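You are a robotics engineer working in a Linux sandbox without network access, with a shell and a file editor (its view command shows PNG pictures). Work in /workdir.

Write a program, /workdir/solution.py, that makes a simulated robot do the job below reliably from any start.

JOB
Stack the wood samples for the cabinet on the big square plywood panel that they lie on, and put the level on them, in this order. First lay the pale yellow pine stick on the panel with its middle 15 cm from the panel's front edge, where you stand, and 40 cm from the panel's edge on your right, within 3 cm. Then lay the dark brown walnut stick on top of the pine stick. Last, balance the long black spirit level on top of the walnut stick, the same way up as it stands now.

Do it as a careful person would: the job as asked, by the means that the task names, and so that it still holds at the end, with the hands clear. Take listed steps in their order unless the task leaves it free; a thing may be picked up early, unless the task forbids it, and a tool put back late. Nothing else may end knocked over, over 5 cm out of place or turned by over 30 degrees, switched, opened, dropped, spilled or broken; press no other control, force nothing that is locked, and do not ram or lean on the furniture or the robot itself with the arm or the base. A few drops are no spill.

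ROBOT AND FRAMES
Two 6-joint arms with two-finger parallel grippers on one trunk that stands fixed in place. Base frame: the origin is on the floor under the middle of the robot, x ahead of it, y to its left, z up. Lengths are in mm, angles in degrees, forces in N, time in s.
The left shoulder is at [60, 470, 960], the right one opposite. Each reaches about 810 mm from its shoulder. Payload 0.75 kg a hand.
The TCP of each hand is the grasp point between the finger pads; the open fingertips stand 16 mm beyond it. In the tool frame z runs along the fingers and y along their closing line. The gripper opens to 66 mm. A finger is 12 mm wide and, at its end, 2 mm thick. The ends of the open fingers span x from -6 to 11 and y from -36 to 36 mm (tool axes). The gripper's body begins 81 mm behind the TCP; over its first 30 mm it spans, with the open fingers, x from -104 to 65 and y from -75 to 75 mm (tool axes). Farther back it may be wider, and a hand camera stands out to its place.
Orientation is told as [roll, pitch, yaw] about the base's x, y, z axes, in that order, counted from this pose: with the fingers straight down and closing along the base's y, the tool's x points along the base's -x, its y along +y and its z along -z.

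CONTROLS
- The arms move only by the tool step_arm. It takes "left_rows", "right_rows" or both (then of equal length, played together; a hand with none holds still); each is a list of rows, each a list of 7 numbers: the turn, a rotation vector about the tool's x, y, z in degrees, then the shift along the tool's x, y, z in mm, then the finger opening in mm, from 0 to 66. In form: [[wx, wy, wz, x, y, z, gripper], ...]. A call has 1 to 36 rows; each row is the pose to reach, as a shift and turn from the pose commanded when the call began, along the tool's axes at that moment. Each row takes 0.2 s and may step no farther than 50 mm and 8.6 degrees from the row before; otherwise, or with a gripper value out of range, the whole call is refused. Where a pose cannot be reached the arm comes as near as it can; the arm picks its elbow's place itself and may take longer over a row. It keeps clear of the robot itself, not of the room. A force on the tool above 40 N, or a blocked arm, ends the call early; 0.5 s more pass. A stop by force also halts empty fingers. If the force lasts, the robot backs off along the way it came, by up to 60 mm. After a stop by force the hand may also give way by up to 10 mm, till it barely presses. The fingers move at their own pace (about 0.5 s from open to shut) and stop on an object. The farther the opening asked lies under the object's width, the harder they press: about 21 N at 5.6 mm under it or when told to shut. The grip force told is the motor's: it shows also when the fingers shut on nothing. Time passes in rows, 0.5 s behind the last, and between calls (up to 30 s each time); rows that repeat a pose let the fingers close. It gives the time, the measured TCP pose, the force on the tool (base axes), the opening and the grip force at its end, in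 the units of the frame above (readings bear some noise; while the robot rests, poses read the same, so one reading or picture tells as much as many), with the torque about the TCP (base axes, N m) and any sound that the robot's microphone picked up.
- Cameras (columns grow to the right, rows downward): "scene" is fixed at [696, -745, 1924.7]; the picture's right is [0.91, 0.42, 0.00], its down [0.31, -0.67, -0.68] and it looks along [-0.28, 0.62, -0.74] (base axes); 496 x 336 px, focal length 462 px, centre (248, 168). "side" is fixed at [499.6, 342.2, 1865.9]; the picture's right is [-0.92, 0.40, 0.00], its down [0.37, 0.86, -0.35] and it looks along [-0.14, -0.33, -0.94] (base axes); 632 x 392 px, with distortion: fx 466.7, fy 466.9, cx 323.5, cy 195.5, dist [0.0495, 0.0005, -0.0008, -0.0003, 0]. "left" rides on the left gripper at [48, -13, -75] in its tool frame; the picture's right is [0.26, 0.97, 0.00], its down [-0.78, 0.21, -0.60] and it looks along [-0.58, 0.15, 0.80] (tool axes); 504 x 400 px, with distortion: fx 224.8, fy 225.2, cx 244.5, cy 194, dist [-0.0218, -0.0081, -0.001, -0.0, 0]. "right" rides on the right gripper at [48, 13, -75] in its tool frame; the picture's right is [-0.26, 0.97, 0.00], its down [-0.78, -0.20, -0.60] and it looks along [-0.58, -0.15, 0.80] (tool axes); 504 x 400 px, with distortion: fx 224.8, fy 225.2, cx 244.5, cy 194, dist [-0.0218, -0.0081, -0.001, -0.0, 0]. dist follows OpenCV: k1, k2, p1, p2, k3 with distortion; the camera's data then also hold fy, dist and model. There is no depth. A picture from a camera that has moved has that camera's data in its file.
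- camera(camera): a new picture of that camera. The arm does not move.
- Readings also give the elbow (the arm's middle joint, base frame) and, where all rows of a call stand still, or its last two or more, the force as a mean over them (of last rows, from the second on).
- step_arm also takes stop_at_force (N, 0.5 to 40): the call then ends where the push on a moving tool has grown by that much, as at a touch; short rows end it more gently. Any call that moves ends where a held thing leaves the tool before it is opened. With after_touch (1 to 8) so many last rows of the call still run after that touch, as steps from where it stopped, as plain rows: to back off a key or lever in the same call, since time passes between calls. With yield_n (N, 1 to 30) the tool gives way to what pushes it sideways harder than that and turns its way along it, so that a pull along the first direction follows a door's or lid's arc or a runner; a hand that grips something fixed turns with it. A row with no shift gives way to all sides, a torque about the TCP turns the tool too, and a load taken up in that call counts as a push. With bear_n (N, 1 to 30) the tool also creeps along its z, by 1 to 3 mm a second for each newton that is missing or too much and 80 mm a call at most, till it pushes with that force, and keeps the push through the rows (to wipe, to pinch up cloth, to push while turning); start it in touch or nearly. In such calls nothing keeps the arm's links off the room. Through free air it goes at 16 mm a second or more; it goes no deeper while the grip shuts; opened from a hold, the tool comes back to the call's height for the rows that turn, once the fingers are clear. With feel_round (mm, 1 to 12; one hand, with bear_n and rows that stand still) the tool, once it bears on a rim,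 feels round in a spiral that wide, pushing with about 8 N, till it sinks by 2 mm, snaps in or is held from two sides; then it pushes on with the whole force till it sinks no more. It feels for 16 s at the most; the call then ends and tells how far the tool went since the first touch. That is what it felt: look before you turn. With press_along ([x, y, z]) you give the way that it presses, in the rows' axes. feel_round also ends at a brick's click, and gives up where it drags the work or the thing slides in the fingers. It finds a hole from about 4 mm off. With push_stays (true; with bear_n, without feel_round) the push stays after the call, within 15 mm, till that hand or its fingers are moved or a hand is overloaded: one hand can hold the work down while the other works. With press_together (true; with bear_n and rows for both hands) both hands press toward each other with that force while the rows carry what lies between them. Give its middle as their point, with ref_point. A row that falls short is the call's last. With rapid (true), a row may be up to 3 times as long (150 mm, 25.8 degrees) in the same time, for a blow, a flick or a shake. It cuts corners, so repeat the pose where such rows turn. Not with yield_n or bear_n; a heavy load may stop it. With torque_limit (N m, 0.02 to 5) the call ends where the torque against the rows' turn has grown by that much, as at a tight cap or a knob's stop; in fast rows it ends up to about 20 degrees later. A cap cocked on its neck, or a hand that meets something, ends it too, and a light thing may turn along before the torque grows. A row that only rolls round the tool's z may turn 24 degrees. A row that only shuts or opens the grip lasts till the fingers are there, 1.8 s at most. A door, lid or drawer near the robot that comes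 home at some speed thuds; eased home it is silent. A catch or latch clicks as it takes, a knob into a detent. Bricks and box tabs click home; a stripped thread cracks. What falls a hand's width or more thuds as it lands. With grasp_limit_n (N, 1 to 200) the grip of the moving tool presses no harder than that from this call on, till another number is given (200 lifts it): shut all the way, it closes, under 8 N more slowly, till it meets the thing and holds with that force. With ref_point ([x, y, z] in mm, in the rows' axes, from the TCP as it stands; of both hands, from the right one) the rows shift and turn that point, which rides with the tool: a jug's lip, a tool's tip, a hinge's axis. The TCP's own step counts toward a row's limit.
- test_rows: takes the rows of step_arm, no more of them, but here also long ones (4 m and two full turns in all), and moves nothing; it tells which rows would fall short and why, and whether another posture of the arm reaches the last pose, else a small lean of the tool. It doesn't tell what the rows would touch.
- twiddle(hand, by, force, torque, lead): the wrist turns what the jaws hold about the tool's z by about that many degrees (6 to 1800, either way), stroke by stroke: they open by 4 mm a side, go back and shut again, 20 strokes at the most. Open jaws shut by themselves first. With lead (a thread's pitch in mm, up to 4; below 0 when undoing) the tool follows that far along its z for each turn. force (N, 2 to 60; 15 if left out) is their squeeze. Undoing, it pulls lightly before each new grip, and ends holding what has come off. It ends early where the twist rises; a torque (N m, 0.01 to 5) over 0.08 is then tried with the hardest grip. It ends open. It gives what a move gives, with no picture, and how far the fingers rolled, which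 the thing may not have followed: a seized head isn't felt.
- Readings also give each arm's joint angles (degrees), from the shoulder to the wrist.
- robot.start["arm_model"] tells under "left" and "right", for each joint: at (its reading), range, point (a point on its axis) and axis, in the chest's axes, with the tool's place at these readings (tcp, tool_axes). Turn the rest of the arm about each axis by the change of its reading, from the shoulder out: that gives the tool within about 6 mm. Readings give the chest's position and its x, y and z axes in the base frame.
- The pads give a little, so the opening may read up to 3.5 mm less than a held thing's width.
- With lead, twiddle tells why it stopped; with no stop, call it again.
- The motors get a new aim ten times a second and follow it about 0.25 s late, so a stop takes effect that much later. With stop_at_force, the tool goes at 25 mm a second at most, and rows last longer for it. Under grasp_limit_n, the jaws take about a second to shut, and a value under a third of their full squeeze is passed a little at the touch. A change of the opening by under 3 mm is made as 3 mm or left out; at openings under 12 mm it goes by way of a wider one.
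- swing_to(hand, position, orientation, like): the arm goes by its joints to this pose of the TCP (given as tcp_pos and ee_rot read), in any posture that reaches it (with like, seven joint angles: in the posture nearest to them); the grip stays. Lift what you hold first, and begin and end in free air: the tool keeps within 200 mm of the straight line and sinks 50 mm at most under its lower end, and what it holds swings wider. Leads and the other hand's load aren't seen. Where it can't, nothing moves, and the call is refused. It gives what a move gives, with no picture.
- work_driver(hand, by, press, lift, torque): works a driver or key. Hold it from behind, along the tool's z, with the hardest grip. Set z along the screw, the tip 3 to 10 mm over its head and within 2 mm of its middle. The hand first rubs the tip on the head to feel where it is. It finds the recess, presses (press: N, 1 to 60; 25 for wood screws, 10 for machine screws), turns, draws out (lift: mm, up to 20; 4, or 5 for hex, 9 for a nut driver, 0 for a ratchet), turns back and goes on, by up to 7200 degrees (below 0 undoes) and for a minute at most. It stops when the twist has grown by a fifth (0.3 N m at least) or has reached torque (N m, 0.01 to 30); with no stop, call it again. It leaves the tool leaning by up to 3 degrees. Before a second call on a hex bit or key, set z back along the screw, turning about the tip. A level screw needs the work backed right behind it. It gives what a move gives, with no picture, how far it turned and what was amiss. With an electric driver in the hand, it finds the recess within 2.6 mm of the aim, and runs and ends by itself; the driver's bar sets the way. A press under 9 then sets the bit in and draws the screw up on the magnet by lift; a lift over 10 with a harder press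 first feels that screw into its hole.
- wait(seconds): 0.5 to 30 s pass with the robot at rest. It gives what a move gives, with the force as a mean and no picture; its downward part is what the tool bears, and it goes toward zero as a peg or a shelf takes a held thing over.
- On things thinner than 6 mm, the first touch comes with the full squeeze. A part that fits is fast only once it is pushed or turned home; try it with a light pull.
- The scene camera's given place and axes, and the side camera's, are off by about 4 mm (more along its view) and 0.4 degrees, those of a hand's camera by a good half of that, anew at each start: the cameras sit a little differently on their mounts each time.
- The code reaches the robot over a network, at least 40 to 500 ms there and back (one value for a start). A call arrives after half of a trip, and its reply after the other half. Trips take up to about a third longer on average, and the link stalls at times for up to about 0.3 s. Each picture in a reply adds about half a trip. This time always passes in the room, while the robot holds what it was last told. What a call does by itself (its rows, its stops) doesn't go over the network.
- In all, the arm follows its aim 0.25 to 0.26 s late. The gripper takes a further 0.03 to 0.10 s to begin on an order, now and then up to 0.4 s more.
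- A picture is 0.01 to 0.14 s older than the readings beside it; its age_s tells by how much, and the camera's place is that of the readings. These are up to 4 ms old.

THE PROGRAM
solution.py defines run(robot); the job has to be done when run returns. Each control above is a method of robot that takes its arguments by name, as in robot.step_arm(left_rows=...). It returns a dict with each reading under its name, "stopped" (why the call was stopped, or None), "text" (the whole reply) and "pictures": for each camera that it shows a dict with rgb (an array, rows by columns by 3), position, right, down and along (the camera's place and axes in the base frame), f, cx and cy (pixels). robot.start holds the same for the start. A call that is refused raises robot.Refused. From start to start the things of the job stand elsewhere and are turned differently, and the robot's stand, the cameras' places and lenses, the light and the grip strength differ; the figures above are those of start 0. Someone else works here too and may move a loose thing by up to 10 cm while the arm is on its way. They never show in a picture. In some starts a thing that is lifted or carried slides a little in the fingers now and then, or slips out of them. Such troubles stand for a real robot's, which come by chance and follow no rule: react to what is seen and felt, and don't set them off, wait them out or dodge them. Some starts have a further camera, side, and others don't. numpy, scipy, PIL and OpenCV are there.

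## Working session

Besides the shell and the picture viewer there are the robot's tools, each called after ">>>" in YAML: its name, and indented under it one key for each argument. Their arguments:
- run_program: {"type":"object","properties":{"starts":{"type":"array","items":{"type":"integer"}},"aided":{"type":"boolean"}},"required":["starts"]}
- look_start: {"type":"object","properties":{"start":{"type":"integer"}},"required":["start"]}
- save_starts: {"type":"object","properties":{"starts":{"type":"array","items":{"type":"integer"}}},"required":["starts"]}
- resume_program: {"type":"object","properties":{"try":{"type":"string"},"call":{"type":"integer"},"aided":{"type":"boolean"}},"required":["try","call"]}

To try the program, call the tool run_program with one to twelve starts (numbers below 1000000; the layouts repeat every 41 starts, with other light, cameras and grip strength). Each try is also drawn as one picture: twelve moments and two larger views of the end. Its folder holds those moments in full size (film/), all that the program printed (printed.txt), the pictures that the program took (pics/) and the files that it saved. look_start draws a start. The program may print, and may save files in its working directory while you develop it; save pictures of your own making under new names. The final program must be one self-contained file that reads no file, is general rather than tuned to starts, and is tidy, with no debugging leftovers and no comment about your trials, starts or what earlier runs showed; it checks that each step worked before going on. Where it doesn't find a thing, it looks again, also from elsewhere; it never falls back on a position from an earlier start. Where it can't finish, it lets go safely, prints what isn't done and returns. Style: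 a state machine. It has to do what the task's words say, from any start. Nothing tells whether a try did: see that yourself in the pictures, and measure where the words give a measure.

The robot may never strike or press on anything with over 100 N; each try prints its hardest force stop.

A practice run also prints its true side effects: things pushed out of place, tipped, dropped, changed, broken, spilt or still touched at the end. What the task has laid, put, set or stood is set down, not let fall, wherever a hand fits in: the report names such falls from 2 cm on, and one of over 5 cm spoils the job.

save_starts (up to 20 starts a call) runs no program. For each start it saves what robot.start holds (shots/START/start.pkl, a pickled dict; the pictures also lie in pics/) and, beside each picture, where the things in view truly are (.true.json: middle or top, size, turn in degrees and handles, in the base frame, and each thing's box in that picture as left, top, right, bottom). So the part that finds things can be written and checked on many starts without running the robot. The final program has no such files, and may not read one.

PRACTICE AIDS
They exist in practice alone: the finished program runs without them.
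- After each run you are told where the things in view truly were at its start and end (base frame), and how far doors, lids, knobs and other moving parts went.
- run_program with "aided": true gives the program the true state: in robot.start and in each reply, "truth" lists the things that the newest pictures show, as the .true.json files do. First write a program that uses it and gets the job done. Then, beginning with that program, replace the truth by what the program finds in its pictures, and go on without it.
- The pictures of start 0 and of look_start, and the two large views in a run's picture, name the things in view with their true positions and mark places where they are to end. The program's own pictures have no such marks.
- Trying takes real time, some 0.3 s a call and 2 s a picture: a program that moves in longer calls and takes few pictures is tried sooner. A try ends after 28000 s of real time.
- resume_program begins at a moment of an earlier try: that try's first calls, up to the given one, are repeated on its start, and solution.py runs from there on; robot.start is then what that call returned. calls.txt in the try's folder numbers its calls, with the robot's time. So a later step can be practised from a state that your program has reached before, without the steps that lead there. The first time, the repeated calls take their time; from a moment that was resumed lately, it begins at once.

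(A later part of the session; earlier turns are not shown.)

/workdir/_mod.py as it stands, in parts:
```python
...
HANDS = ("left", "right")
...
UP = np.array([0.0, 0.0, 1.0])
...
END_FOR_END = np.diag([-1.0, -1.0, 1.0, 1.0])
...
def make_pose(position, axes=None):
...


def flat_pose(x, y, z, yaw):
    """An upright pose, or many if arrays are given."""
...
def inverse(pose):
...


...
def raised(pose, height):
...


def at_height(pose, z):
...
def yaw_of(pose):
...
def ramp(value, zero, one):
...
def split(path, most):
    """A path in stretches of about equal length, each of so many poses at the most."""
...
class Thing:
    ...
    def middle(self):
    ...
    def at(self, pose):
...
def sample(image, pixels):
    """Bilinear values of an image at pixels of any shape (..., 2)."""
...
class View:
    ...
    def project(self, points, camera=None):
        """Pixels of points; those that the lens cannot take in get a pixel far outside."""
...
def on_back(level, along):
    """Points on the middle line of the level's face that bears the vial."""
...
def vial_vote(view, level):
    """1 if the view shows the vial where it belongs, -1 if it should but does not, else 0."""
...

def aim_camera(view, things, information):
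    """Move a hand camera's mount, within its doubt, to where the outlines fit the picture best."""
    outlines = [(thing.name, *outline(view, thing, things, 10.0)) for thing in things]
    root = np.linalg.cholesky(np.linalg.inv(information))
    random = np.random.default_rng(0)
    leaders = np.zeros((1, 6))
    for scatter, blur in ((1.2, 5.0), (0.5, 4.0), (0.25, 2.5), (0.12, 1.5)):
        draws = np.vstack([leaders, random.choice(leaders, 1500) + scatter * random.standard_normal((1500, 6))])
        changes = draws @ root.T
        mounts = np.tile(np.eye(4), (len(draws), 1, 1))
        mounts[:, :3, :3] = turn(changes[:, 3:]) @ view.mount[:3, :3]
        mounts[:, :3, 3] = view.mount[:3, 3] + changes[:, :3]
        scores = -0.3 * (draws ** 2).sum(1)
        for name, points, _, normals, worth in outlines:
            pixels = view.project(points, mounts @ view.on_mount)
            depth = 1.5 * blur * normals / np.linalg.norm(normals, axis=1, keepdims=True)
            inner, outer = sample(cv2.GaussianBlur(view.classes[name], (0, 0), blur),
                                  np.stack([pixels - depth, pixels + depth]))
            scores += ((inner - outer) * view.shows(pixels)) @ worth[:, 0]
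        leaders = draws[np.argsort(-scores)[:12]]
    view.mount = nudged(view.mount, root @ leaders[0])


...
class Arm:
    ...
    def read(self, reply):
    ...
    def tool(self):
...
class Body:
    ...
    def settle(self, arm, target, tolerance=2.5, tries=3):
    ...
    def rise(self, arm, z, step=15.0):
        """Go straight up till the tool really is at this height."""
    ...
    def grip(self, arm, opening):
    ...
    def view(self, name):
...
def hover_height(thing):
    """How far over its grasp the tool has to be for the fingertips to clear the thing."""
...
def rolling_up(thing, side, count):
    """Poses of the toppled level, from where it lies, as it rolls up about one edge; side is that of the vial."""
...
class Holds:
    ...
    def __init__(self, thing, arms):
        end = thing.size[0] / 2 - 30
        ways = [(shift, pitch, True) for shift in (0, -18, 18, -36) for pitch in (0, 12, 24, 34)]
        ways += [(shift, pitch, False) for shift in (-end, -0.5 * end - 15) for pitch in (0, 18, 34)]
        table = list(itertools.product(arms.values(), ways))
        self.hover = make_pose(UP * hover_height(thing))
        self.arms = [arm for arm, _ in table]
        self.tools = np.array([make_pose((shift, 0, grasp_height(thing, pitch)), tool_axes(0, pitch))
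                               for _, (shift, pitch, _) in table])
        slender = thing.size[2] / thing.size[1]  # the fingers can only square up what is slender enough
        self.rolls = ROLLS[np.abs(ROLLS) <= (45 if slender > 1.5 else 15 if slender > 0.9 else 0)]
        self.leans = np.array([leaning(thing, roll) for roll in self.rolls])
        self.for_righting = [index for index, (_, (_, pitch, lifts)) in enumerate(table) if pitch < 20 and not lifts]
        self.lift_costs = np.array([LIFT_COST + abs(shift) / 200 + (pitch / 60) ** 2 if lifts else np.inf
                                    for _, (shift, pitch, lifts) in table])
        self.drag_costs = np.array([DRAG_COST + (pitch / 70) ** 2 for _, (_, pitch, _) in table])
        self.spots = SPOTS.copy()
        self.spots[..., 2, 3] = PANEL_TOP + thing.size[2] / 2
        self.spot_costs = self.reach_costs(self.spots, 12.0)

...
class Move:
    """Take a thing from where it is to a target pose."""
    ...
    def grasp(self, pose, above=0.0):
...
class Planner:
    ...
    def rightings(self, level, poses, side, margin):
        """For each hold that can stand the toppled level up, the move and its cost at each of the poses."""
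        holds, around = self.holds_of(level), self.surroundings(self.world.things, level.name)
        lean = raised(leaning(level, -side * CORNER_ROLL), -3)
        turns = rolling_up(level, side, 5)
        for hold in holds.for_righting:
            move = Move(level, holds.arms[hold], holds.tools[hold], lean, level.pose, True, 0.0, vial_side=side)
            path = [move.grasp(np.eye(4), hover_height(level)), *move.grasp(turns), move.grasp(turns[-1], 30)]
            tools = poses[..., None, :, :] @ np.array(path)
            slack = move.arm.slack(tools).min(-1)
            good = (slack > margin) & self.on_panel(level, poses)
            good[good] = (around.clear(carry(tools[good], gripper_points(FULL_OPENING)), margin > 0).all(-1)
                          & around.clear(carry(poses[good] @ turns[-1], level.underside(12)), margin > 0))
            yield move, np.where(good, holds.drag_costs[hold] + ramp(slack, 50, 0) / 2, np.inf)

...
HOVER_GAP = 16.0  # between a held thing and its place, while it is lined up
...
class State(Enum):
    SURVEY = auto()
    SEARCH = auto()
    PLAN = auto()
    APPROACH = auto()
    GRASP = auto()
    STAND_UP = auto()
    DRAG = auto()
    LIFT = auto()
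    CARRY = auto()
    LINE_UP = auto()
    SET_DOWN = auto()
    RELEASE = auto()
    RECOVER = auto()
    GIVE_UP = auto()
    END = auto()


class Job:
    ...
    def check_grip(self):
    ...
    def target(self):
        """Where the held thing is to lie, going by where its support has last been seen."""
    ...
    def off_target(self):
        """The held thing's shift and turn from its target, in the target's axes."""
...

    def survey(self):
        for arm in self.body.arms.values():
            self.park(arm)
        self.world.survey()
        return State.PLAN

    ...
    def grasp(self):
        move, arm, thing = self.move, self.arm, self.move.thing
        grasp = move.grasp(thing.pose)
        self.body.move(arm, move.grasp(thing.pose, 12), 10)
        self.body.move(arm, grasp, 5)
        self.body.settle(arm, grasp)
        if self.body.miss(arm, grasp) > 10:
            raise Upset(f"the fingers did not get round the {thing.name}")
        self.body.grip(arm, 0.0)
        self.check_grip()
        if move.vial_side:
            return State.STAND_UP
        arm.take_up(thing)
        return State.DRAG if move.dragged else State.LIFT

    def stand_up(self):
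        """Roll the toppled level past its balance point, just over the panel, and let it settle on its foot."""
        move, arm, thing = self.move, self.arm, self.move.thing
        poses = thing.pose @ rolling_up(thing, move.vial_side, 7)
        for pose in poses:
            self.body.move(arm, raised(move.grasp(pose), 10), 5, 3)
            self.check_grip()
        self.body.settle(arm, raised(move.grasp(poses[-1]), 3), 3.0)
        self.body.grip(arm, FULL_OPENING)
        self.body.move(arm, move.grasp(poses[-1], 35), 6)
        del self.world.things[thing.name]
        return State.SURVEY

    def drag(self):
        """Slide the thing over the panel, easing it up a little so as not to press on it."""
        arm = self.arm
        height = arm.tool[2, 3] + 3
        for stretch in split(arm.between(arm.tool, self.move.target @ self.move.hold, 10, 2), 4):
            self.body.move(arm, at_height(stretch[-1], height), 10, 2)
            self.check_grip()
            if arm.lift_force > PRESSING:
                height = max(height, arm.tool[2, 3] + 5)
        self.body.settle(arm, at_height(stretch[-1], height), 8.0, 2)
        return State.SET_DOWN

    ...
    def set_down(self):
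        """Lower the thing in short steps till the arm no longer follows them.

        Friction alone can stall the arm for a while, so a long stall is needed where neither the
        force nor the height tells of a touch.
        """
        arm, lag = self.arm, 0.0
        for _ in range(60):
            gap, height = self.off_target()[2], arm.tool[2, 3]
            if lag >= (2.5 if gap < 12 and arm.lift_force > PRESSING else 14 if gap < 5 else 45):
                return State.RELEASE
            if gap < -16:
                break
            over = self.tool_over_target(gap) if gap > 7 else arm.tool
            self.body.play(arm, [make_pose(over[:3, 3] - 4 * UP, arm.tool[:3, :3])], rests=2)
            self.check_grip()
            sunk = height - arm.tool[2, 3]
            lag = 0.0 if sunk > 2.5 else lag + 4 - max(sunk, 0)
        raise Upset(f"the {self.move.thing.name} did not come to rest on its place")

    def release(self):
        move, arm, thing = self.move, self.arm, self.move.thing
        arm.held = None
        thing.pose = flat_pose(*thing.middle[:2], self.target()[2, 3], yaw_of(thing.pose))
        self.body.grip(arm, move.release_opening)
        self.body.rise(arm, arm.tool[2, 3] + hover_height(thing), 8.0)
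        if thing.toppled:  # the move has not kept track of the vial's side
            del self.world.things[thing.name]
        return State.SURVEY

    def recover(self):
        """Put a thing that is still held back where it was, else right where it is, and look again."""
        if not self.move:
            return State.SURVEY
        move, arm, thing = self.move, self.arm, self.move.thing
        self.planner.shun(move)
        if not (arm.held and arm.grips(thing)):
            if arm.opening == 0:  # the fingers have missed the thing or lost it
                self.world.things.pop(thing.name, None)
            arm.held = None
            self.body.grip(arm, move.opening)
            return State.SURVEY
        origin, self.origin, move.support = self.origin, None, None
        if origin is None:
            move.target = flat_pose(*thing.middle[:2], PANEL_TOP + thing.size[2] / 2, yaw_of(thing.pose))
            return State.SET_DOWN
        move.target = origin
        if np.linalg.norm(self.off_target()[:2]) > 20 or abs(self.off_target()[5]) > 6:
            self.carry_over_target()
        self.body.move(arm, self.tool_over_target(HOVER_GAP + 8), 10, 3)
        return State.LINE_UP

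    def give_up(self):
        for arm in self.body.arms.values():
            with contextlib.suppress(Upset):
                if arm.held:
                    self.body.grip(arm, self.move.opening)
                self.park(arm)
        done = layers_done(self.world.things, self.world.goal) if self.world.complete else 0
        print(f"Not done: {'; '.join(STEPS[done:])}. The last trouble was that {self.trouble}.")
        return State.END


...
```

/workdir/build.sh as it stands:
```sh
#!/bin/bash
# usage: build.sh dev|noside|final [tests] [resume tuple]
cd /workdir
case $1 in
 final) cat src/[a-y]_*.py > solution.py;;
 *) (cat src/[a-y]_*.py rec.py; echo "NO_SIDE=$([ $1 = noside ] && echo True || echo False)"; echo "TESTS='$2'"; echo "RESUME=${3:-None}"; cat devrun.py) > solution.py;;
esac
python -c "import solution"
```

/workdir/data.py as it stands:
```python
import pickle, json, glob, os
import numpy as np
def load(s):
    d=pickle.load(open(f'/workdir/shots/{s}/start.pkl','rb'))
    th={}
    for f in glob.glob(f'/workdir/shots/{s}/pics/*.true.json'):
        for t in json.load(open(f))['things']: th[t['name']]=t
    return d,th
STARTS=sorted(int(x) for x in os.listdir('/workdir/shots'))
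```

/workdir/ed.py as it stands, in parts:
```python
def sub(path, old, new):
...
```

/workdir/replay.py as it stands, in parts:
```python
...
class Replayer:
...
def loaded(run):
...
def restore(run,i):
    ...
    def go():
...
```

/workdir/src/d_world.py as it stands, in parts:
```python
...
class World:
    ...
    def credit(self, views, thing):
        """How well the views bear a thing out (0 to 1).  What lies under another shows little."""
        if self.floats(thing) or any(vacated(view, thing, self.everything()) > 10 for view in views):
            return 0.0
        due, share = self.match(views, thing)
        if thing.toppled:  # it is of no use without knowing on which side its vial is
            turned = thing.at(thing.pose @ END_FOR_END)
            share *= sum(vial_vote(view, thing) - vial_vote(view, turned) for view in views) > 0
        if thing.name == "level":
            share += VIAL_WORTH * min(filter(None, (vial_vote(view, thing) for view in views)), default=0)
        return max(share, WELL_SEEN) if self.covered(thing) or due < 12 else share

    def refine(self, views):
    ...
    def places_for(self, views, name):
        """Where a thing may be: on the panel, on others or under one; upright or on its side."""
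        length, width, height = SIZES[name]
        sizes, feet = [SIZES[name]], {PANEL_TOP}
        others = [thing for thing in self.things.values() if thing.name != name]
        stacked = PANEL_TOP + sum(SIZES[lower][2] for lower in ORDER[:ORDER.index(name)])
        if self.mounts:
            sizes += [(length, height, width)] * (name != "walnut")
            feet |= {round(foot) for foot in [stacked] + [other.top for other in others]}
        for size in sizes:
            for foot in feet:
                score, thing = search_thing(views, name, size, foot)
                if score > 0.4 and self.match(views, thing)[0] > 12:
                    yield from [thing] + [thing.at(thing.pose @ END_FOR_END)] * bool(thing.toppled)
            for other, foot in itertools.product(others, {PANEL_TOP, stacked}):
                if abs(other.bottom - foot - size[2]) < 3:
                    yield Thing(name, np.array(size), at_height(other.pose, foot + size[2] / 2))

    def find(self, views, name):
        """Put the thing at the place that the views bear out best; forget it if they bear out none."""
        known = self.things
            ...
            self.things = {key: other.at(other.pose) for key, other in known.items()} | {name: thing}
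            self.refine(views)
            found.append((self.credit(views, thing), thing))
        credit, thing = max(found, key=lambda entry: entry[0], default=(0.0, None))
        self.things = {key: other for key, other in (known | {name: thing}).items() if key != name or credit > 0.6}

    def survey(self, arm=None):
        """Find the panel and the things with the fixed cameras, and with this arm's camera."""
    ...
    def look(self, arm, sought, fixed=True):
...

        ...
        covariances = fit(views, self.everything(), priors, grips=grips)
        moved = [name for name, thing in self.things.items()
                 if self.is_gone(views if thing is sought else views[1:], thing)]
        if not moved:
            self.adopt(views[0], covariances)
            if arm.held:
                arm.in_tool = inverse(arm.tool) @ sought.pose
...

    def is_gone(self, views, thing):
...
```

View /workdir/v/a.png

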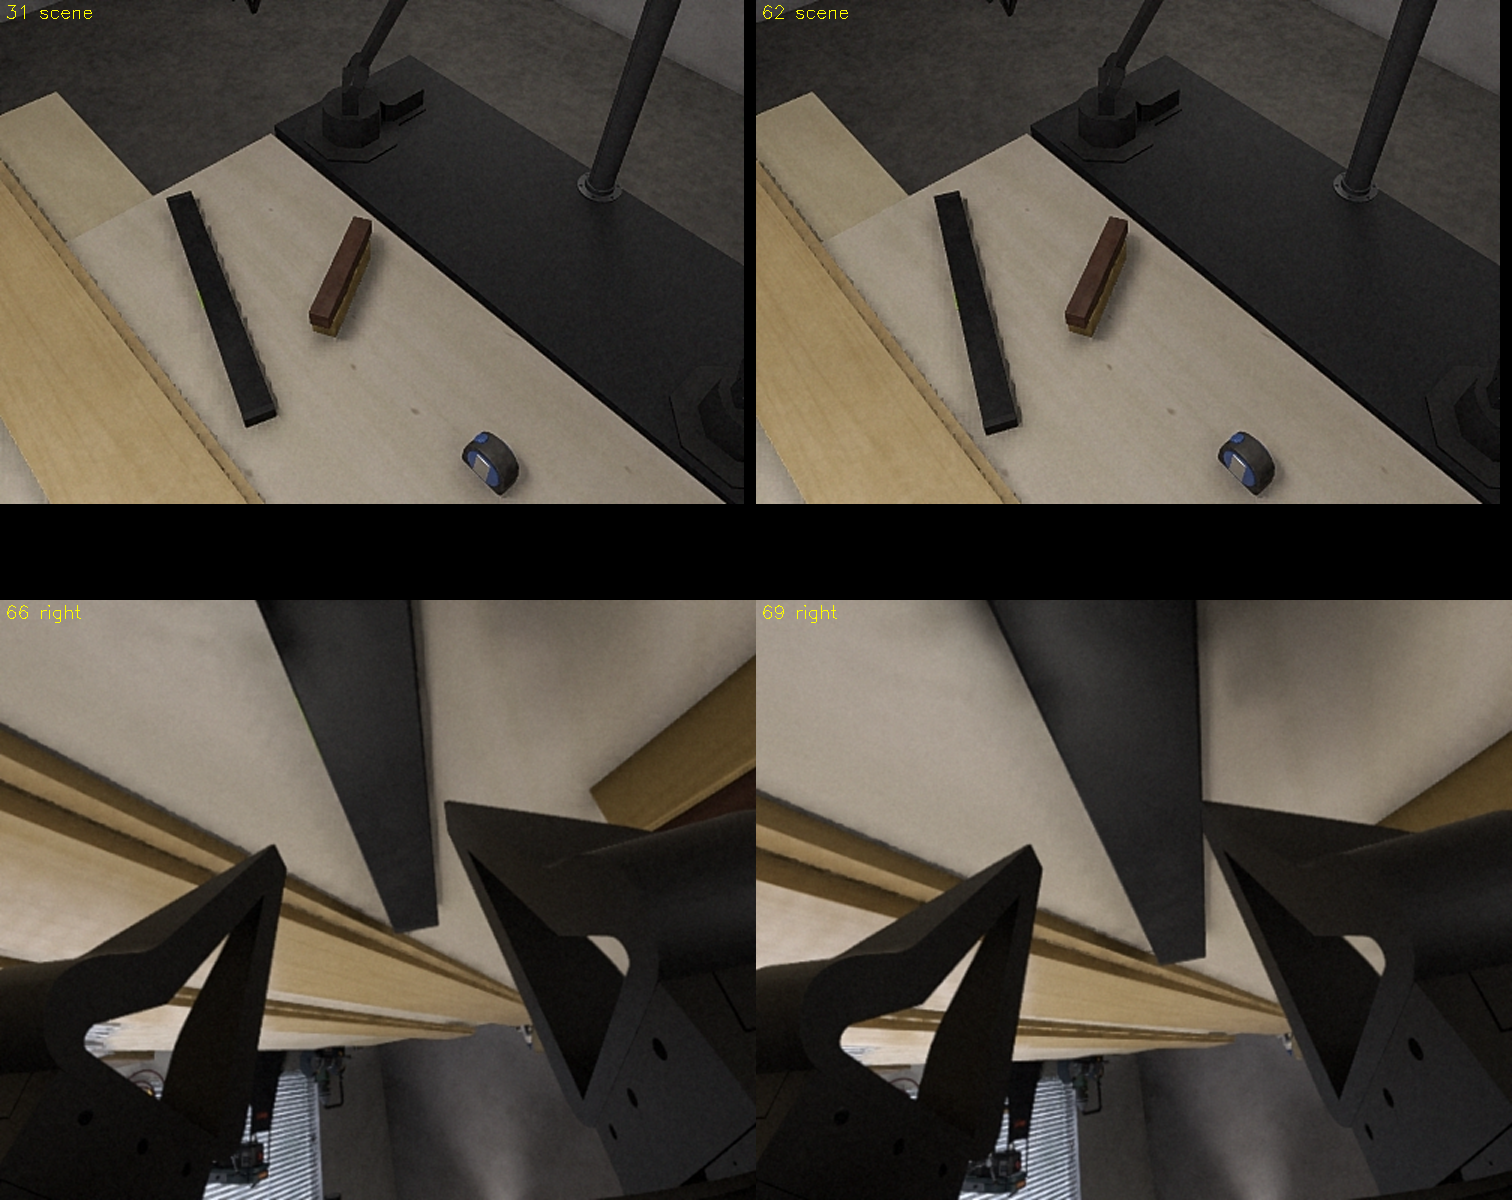

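```bash
cd /workdir; cat bench.py; cat > t28.py <<'EOF'
"""vial votes of upright levels in logged surveys and looks"""
from replay import *
import glob,os,collections
C=collections.Counter()
for pre in sys.argv[1].split(','):
  for d in sorted(glob.glob(f'runs/{pre}_*')):
    run=os.path.basename(d); log,snaps=loaded(run)
    for i,(name,n,a,k,S) in enumerate(snaps):
        held=any(x['held']=='level' for x in S['arms'].values())
        if held or (name=='look' and a[1]!='level'): continue
        try: w,go,T,name=restore(run,i); go()
        except Exception as e: print(run,i,'EXC',repr(e)); continue
        if 'level' not in w.things: print(run,i,'no level'); continue
        L=w.things['level']
        if L.toppled: print(run,i,'toppled'); continue
        for v in w.views:
            vote=vial_vote(v,L); C[(name,'hand' if v.name in HANDS else v.name,int(vote))]+=1
            px=v.project(on_back(L,np.linspace(-10,10,5))); val=sample(v.classes['vial'],px).mean()
            if vote<0 or (vote>0 and val<0.5): print(run,i,name,v.name,vote,'%.2f'%val,L.middle,round(float(yaw_of(L.pose))),flush=True)
print(sorted(C.items()))
EOF
./build.sh dev; export OMP_NUM_THREADS=1; (timeout 560 python t28.py 010,011,017 > v/t28a.txt 2>&1 &); timeout 560 python t28.py 012,013 > v/t28b.txt 2>&1; cat v/t28a.txt v/t28b.txt
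```

```text
"""Chained replay of logged runs with the current vision code."""
import sys,glob,os,pickle,time,cv2
from replay import *
from multiprocessing import Pool
def chain(run,cams=None,upto=None,hook=None,limit=45):
    log,snaps=loaded(run)
    cams=cams or eval(open(f'runs/{run}/trace.txt').readline()[8:])
    rob=Replayer(log,0,cams); b=Body(rob); w=World(b); out=[]; at=1; sought=None; offset=None
    take=w.take
    def take2(names):
        v=take(names); w.views=v; w.clears=[x.clear.copy() for x in v]; w.cls=[{k:c.copy() for k,c in x.classes.items()} for x in v]; return v
    w.take=take2
    for i,(name,n,a,k,S) in enumerate(snaps[:limit]):
        for nm,kk,r in log[at:n]:
            if nm!='step_arm': continue
            h='left' if 'left_rows' in kk else 'right'; arm=b.arms[h]; g=kk[h+'_rows'][-1][6]
            if g>0 and arm.held:
                t=arm.held; arm.held=None; z=S['things'][t.name][1][2,3] if t.name in S['things'] else t.middle[2]
                t.pose=flat_pose(*t.middle[:2],z,yaw_of(t.pose))
            for x in b.arms.values(): x.read(r)
            if g==0 and arm.opening>0 and sought in w.things and arm.grips(w.things[sought]): arm.take_up(w.things[sought])
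            arm.opening=g
        at=n; rob.n=n; T=true_things(log,n); t0=time.time()
        if hook: hook(i,w,T)
        if name=='survey':
            w.survey(*[b.arms[x] for x in a]); flags=[x for x in ORDER if x not in w.things]; kind='S'
            if offset is None and len(w.things)==3 and T and len(T)==4: offset=np.mean([w.things[x].middle-T[x].middle for x in ORDER],0)*[1,1,0]
            names=list(w.things)
        else:
            sought=a[1]
            if sought not in w.things: out.append((run,i,'X',sought,[],None,0)); continue
            fixed=any(x[0]=='camera' and x[1]['camera']=='scene' for x in log[n:n+2])
            flags=w.look(b.arms[a[0]],w.things[sought],fixed); kind='H' if b.arms[a[0]].held else 'A' if fixed else 'B'; names=[sought]
        for x in names or [None]:
            e=None
            if x and T and x in T and offset is not None:
                e=np.r_[T[x].pose[:3,:3].T@(w.things[x].middle-T[x].middle-offset),wrap(yaw_of(w.things[x].pose)-yaw_of(T[x].pose),180),np.degrees(np.arccos(min(1,w.things[x].pose[2,2])))-T[x].tilt%90]
            out.append((run,i,kind,x,flags,e,time.time()-t0))
        if i==upto:
            for v,c,cl in zip(w.views,w.clears,w.cls): v.clear=c; v.classes=cl
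            return w,T,out
    return out
def job(a):
    cv2.setNumThreads(1); return chain(*a)
if __name__=='__main__':
    runs=[os.path.basename(d) for p in sys.argv[1].split(',') for d in sorted(glob.glob(f'runs/{p}*'))]
    cams=['scene'] if 'scene' in sys.argv else None
    with Pool(2) as p: res=sum(p.map(job,[(r,cams) for r in runs],1),[])
    pickle.dump(res,open('v/bench.pkl','wb'))
    seen=set()
    for run,i,kind,x,flags,e,dt in res:
        if flags and (run,i) not in seen: seen.add((run,i)); print('FLAG',run,i,kind,flags)
        if e is not None and (abs(e[0])>10 or abs(e[1])>5 or abs(e[2])>5.5 or abs(e[3])>3 or abs(e[4])>2.5): print('BIG',run,i,kind,x,e)
    for kind in 'SABH':
        for x in ORDER:
            E=np.array([e for r,i,k,n,f,e,dt in res if k==kind and n==x and e is not None])
            if len(E): print(kind,x,len(E),'rms',np.sqrt((E**2).mean(0)),'max',np.abs(E).max(0),'mean z %.1f'%E[:,2].mean())
    print('mean time',{k:round(np.mean([r[-1] for r in res if r[2]==k]),2) for k in 'SABH'})
```

```bash
cd /workdir; sed -i 's/^print(sorted(C.items()))/    print(run,"done",sorted(C.items()),flush=True)/' t28.py; export OMP_NUM_THREADS=1; cat dev.py | head -20; nproc; uptime; ps aux --sort=-%cpu | head -5; nohup python t28.py 017,013,010,011,012,014 > v/t28a.txt 2>&1 &
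sleep 100; cat /workdir/v/t28a.txt
```

```text
import glob
_src=''.join(open(f).read() for f in sorted(glob.glob('/workdir/src/[a-y]_*.py')))
open('/workdir/_mod.py','w').write(_src)
from _mod import *
from data import *
NAMES={'pine':'pine offcut','walnut':'walnut offcut','level':'spirit level'}
def truth_things(th):
    out={}
    for n,k in NAMES.items():
        if k in th:
            t=th[k]; out[n]=Thing(n,np.array(SIZES[n]),flat_pose(t['centre'][0],t['centre'][1],t['centre'][2],t['yaw']+(90 if n=='pine' else 0))); out[n].tilt=t.get('tilt',0)
    t=th['square plywood panel']; P=flat_pose(*t['centre'][:2],932,0.573)@make_pose([-762.5,-762.5,0]); out['panel']=Thing('panel',np.zeros(3),P)
    return out
def draw(view,things,scale=2,cls=False):
    im=view.rgb[...,::-1].copy(); im=255*(im/255)**0.7
    if cls: im=255*np.dstack([view.classes['level']*0.7+view.classes['panel']*0.2,view.classes['pine']+view.classes['panel']*0.2+view.classes['vial'],view.classes['walnut']+view.classes['pine']+view.classes['panel']*0.2]).clip(0,1)
    im[...,1]+=40*(1-view.clear)
    im=cv2.resize(im.clip(0,255).astype(np.uint8),None,fx=scale,fy=scale,interpolation=cv2.INTER_LINEAR)
    for t in things:
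        pts,px,n,_=outline(view,t,things)
1
 10:53:00 up  6:40,  0 users,  load average: 3.49, 3.36, 1.91
USER       PID %CPU %MEM    VSZ   RSS TTY      STAT START   TIME COMMAND
root        51  1.7  0.0      0     0 ?        S    04:12   7:11 [kswapd0]
root         1  0.4  0.3  66424 13964 ?        S<Ll 04:12   1:50 /process_api --firecracker-init --addr 0.0.0.0:2024 --max-ws-buffer-size 32768 --block-local-connections --log-vsock-port 5002 --control-vsock-port 5001 --listen-vsock-port 2024 --tcp-readiness-only --auth-required
root      6368  0.1  0.0      0     0 ?        I    10:40   0:00 [kworker/1:2-virtio_vsock]
017_start57 done [(('look', 'hand', 1), 6), (('look', 'scene', 0), 2), (('look', 'scene', 1), 1), (('survey', 'hand', 0), 1), (('survey', 'scene', 1), 8)]
017_start59 done [(('look', 'hand', 1), 8), (('look', 'scene', 0), 2), (('look', 'scene', 1), 2), (('survey', 'hand', 0), 2), (('survey', 'scene', 1), 14)]
017_start62 done [(('look', 'hand', 1), 10), (('look', 'scene', 0), 2), (('look', 'scene', 1), 3), (('survey', 'hand', 0), 3), (('survey', 'scene', 1), 19)]
017_start65 done [(('look', 'hand', 1), 16), (('look', 'scene', 0), 2), (('look', 'scene', 1), 6), (('survey', 'hand', 0), 4), (('survey', 'scene', 1), 27)]
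017_start66 19 toppled
017_start66 20 toppled
017_start66 21 look right -1.0 0.00 [ 574.1 -210.4  955. ] 76
017_start66 21 look scene -1.0 0.00 [ 574.1 -210.4  955. ] 76
017_start66 22 look right -1.0 0.00 [ 572.7 -210.1  954.9] 76
017_start66 23 toppled
017_start66 24 look right -1.0 0.00 [ 574.5 -209.7  954.9] 76
017_start66 24 look scene -1.0 0.00 [ 574.5 -209.7  954.9] 76
017_start66 25 look right -1.0 0.00 [ 573.9 -209.5  954.9] 76
017_start66 26 toppled
017_start66 27 look right -1.0 0.00 [ 575.  -209.4  954.9] 76
017_start66 27 look scene -1.0 0.00 [ 575.  -209.4  954.9] 76
017_start66 28 look right -1.0 0.00 [ 574.  -209.1  954.9] 76
017_start66 29 toppled
017_start66 30 look right -1.0 0.00 [ 575.1 -209.2  954.9] 76
017_start66 30 look scene -1.0 0.00 [ 575.1 -209.2  954.9] 76
017_start66 31 look right -1.0 0.00 [ 574.1 -209.   954.9] 76
017_start66 32 toppled
017_start66 33 look right -1.0 0.00 [ 575.2 -209.   954.9] 76
017_start66 33 look scene -1.0 0.00 [ 575.2 -209.   954.9] 76
017_start66 34 look right -1.0 0.00 [ 574.2 -208.8  954.9] 76
017_start66 35 toppled
017_start66 36 look right -1.0 0.00 [ 575.4 -208.8  954.9] 76
017_start66 36 look scene -1.0 0.00 [ 575.4 -208.8  954.9] 76
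017_start66 37 look right -1.0 0.00 [ 573.9 -208.4  954.9] 76
017_start66 38 toppled
017_start66 39 look right -1.0 0.00 [ 575.6 -208.   954.9] 76
017_start66 39 look scene -1.0 0.00 [ 575.6 -208.   954.9] 76
017_start66 40 look right -1.0 0.00 [ 574.6 -207.7  954.9] 76
017_start66 41 toppled
017_start66 42 look right -1.0 0.00 [ 575.5 -207.8  954.9] 76
017_start66 42 look scene -1.0 0.00 [ 575.5 -207.8  954.9] 76
017_start66 43 look right -1.0 0.00 [ 574.7 -207.6  954.9] 76
017_start66 44 toppled
017_start66 45 look right -1.0 0.00 [ 575.9 -207.4  954.9] 76
017_start66 45 look scene -1.0 0.00 [ 575.9 -207.4  954.9] 76
017_start66 46 look right -1.0 0.00 [ 575.  -207.2  954.9] 76
017_start66 47 toppled
017_start66 48 look right -1.0 0.00 [ 575.9 -207.3  954.9] 76
017_start66 48 look scene -1.0 0.00 [ 575.9 -207.3  954.9] 76
017_start66 49 look right -1.0 0.00 [ 575.7 -207.3  954.9] 76
017_start66 50 toppled
017_start66 51 look right -1.0 0.00 [ 575.9 -207.3  954.9] 76
017_start66 51 look scene -1.0 0.00 [ 575.9 -207.3  954.9] 76
017_start66 52 look right -1.0 0.00 [ 575.4 -207.2  954.9] 76
017_start66 53 toppled
017_start66 54 look right -1.0 0.00 [ 575.6 -207.2  954.9] 76
017_start66 54 look scene -1.0 0.00 [ 575.6 -207.2  954.9] 76
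017_start66 55 look right -1.0 0.00 [ 574.3 -206.9  954.9] 76
017_start66 56 toppled
017_start66 57 look right -1.0 0.00 [ 575.7 -206.8  954.9] 76
017_start66 57 look scene -1.0 0.00 [ 575.7 -206.8  954.9] 76
017_start66 58 look right -1.0 0.00 [ 575.1 -206.6  954.9] 76
017_start66 59 toppled
017_start66 60 look right -1.0 0.00 [ 576.  -206.5  954.9] 76
017_start66 60 look scene -1.0 0.00 [ 576.  -206.5  954.9] 76
017_start66 61 look right -1.0 0.00 [ 574.9 -206.3  954.9] 76
017_start66 62 toppled
017_start66 done [(('look', 'hand', -1), 28), (('look', 'hand', 1), 20), (('look', 'scene', -1), 14), (('look', 'scene', 0), 2), (('look', 'scene', 1), 8), (('survey', 'hand', 0), 5), (('survey', 'scene', 1), 32)]
017_start67 done [(('look', 'hand', -1), 28), (('look', 'hand', 1), 22), (('look', 'scene', -1), 14), (('look', 'scene', 0), 3), (('look', 'scene', 1), 8), (('survey', 'hand', 0), 5), (('survey', 'hand', 1), 1), (('survey', 'scene', 1), 37)]
017_start68 done [(('look', 'hand', -1), 28), (('look', 'hand', 1), 26), (('look', 'scene', -1), 14), (('look', 'scene', 0), 3), (('look', 'scene', 1), 10), (('survey', 'hand', 0), 6), (('survey', 'hand', 1), 1), (('survey', 'scene', 1), 43)]
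```

```bash
cd /workdir; grep -v "^017_start66" v/t28a.txt | grep -v done; tail -1 v/t28a.txt; cat ed.py
```

```text
017_start69 19 toppled
017_start69 25 toppled
017_start69 26 look left -1.0 0.00 [692.7 -17.6 954.9] -95
017_start69 26 look scene -1.0 0.00 [692.7 -17.6 954.9] -95
017_start69 28 toppled
017_start69 35 toppled
017_start69 42 toppled
017_start69 43 look right -1.0 0.00 [696.7 -18.1 954.8] 84
017_start69 43 look scene -1.0 0.00 [696.7 -18.1 954.8] 84
017_start69 44 look right -1.0 0.00 [694.6 -19.1 954.8] 83
017_start69 45 toppled
017_start69 46 look left -1.0 0.00 [698.5 -17.8 955. ] -90
017_start69 46 look scene -1.0 0.00 [698.5 -17.8 955. ] -90
017_start69 47 look left -1.0 0.00 [698.7 -16.7 955. ] -91
017_start69 48 toppled
017_start69 49 look right -1.0 0.00 [707.4 -19.  955. ] 87
017_start69 49 look scene -1.0 0.00 [707.4 -19.  955. ] 87
017_start69 50 look right -1.0 0.00 [706.6 -20.3 955. ] 87
017_start69 51 toppled
017_start69 52 look left -1.0 0.00 [710.  -18.8 955. ] -92
017_start69 52 look scene -1.0 0.00 [710.  -18.8 955. ] -92
017_start69 54 toppled
017_start69 55 toppled
017_start69 56 no level
017_start69 57 toppled
017_start69 58 toppled
017_start69 59 look right -1.0 0.00 [720.1 -20.2 955. ] 86
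017_start69 59 look scene -1.0 0.00 [720.1 -20.2 955. ] 86
017_start69 60 look right -1.0 0.00 [718.6 -20.1 955. ] 86
017_start69 61 toppled
017_start69 67 toppled
017_start69 73 toppled
017_start69 80 toppled
017_start69 81 look right -1.0 0.00 [722.6 -20.4 954.8] 86
017_start69 81 look scene -1.0 0.00 [722.6 -20.4 954.8] 86
017_start69 82 look right -1.0 0.00 [721.8 -21.  954.8] 86
017_start69 82 look right -1.0 0.00 [721.8 -21.  954.8] 86
def sub(path, old, new):
    s=open(path).read(); assert s.count(old)==1,(path,old,s.count(old))
    open(path,'w').write(s.replace(old,new))
A='src/c_arm.py'; J='src/f_job.py'; P='src/e_plan.py'; W='src/d_world.py'; V='src/b_vision.py'; B='src/a_base.py'
```

```bash
cd /workdir; cp -r src src_bak018; cat > e1.py <<'EOF'
from ed import *
# vision / world
sub(W,'''        if thing.toppled:  # it is of no use without knowing on which side its vial is
            turned = thing.at(thing.pose @ END_FOR_END)
            share *= sum(vial_vote(view, thing) - vial_vote(view, turned) for view in views) > 0
''','')
sub(W,'''        """Where a thing may be: on the panel, on others or under one; upright or on its side."""
''','''        """Where a thing may be: on the panel, on others or under one; upright or on its side."""
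        close = any(view.name in HANDS for view in views)
''')
sub(W,'''            sizes += [(length, height, width)] * (name != "walnut")
''','''            sizes += [(length, height, width)] * (name == "pine" or name == "level" and close)
''')
sub(W,'''            self.refine(views)
            found.append((self.credit(views, thing), thing))
''','''            self.refine(views)
            if name != "level" or not self.mounts or shows_way_up(views, thing):
                found.append((self.credit(views, thing), thing))
''')
sub(V,'''def aim_camera(''','''def shows_way_up(views, level):
    """Whether the views bear out on which of the level's faces its vial is."""
    votes = sum(vial_vote(view, level) for view in views)
    if level.toppled:
        votes -= sum(vial_vote(view, level.at(level.pose @ END_FOR_END)) for view in views)
    return votes > 0


def aim_camera(''')
sub(W,'''        moved = [name for name, thing in self.things.items()
                 if self.is_gone(views if thing is sought else views[1:], thing)]
''','''        moved = [name for name, thing in self.things.items()
                 if self.is_gone(views if thing is sought else views[1:], thing)]
        if sought.name == "level" and not (arm.held or sought.toppled) and vial_vote(views[0], sought) < 0:
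            moved.append(sought.name)
''')
# planner
sub(P,'''if pitch < 20 and not lifts]''','''if pitch < 20 and lifts]''')
sub(P,'''            move = Move(level, holds.arms[hold], holds.tools[hold], lean, level.pose, True, 0.0, vial_side=side)
''','''            move = Move(level, holds.arms[hold], holds.tools[hold], lean, level.pose @ turns[-1], True, 0.0,
                        vial_side=side)
''')
sub(P,'''holds.drag_costs[hold] + ramp(slack, 50, 0) / 2''','''holds.lift_costs[hold] + ramp(slack, 50, 0) / 2''')
# job
sub(J,'''    RECOVER = auto()
''','''    RECOVER = auto()
    INSPECT = auto()
''')
sub(J,'''    def survey(self):
        for arm''','''    def survey(self):
        self.move = None
        for arm''')
a=open(J).read(); i=a.index('    def stand_up('); j=a.index('    def drag(')
a=a[:i]+'''    def stand_up(self):
        """Roll the toppled level past its balance point, just over the panel; let go, it settles on its foot."""
        move, arm, thing = self.move, self.arm, self.move.thing
        poses = thing.pose @ rolling_up(thing, move.vial_side, 4)
        arm.held, arm.in_tool = thing, inverse(move.grasp(np.eye(4)))
        self.body.rise(arm, arm.tool[2, 3] + HOVER_GAP, 5.0)
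        for pose in poses[1:]:
            self.body.move(arm, raised(move.grasp(pose), HOVER_GAP), 5, 3)
            self.check_grip()
        self.body.settle(arm, raised(move.grasp(poses[-1]), HOVER_GAP), 5.0)
        return State.SET_DOWN

'''+a[j:]
open(J,'w').write(a)
sub(J,'''            gap, height = self.off_target()[2], arm.tool[2, 3]
''','''            gap, height = self.move.thing.middle[2] - self.target()[2, 3], arm.tool[2, 3]
''')
sub(J,'''        self.body.rise(arm, arm.tool[2, 3] + hover_height(thing), 8.0)
        if thing.toppled:  # the move has not kept track of the vial's side
            del self.world.things[thing.name]
        return State.SURVEY
''','''        if move.vial_side:
            self.body.move(arm, arm.tool @ make_pose(-45 * UP), 6)
        self.body.rise(arm, arm.tool[2, 3] + hover_height(thing), 8.0)
        return State.INSPECT if thing.toppled else State.SURVEY
''')
sub(J,'''            if arm.opening == 0:  # the fingers have missed the thing or lost it
                self.world.things.pop(thing.name, None)
            arm.held = None
            self.body.grip(arm, move.opening)
            return State.SURVEY
''','''            arm.held = None
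            self.body.grip(arm, move.opening)
            return State.INSPECT
''')
sub(J,'''    def give_up(self):''','''    def inspect(self):
        """Find the thing of the last move anew, with the hand's camera above where it has been."""
        arm, thing = self.arm, self.move.thing
        over = flat_pose(*thing.middle, yaw_of(thing.pose)) @ self.move.hold
        self.body.rise(arm, self.clear_height)
        self.body.move(arm, at_height(over, self.clear_height + 30), 40, 8)
        self.world.things.pop(thing.name, None)
        self.world.survey(arm)
        return State.SURVEY

    def give_up(self):''')
EOF
python e1.py; ./build.sh noside "" "('017_start66',19)"; tail -1 v/t28a.txt; grep -n "SURVEY\[19\]" -B6 runs/017_start66/trace.txt
```

```text
017_start69 82 look right -1.0 0.00 [721.8 -21.  954.8] 86
177-UPSET the right arm stopped: stopped in row 8 (right hand): the held thing left the tool; the commanded pose is now the measured one
178-RECOVER [  44.3 -166.9   24.3   -0.1   -0.5   45.0]
179-   #135 t189 r n4 g54 [533.1, -193.7, 1067.9] [0.3, -26.6, 76.4] F [12.9, 5.1, 8.1] w 54.0 0.0   
180-SURVEY 
181-   #136 t191 r n8 g54 [368.7, -408.6, 1113.5] [2.3, -12.8, 35.6] F [14.8, 2.5, 6.0] w 54.0 0.1   
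182-   #137 t194 r n8 g54 [216.0, -594.6, 1153.8] [3.0, -0.5, 0.1] F [-1.6, 4.7, -10.4] w 54.0 0.0   
183: SURVEY[19] 5.0s corner True goal [404.4 -83.4] w(406,-79,993|31.3) p(406,-80,955|30.9)  TRUTH p(407,-78,955|31.0 t0.0) w(406,-77,993|31.0 t0.0) l(563,-207,944|76.0 t90.0)
```

>>> resume_program:
  try: "017_start66"
  call: 137
  aided: true

```text
start 66: the program ran to its end; ended at 367 s after 104 calls; force stops 0; side effects: none; picture: runs/019_start66/film.png
truly, at the start (base frame, mm): pine offcut middle [321.0, 44.0, 955.0], turned -90.0 degrees; square plywood panel middle [1014.0, 289.0, 926.0], turned -89.0 degrees; walnut offcut middle [372.0, -189.0, 947.0], turned 4.0 degrees; spirit level middle [580.0, -57.0, 955.0], turned 100.0 degrees; tape measure middle [450.0, 280.0, 965.0], turned -90.0 degrees
truly, at the end (base frame, mm): pine offcut middle [407.0, -78.0, 955.0], turned -59.0 degrees; square plywood panel middle [1014.0, 289.0, 926.0], turned -89.0 degrees; walnut offcut middle [406.0, -77.0, 993.0], turned 31.0 degrees; spirit level middle [406.0, -76.0, 1031.0], turned 31.0 degrees; tape measure middle [450.0, 280.0, 965.0], turned -90.0 degrees
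```

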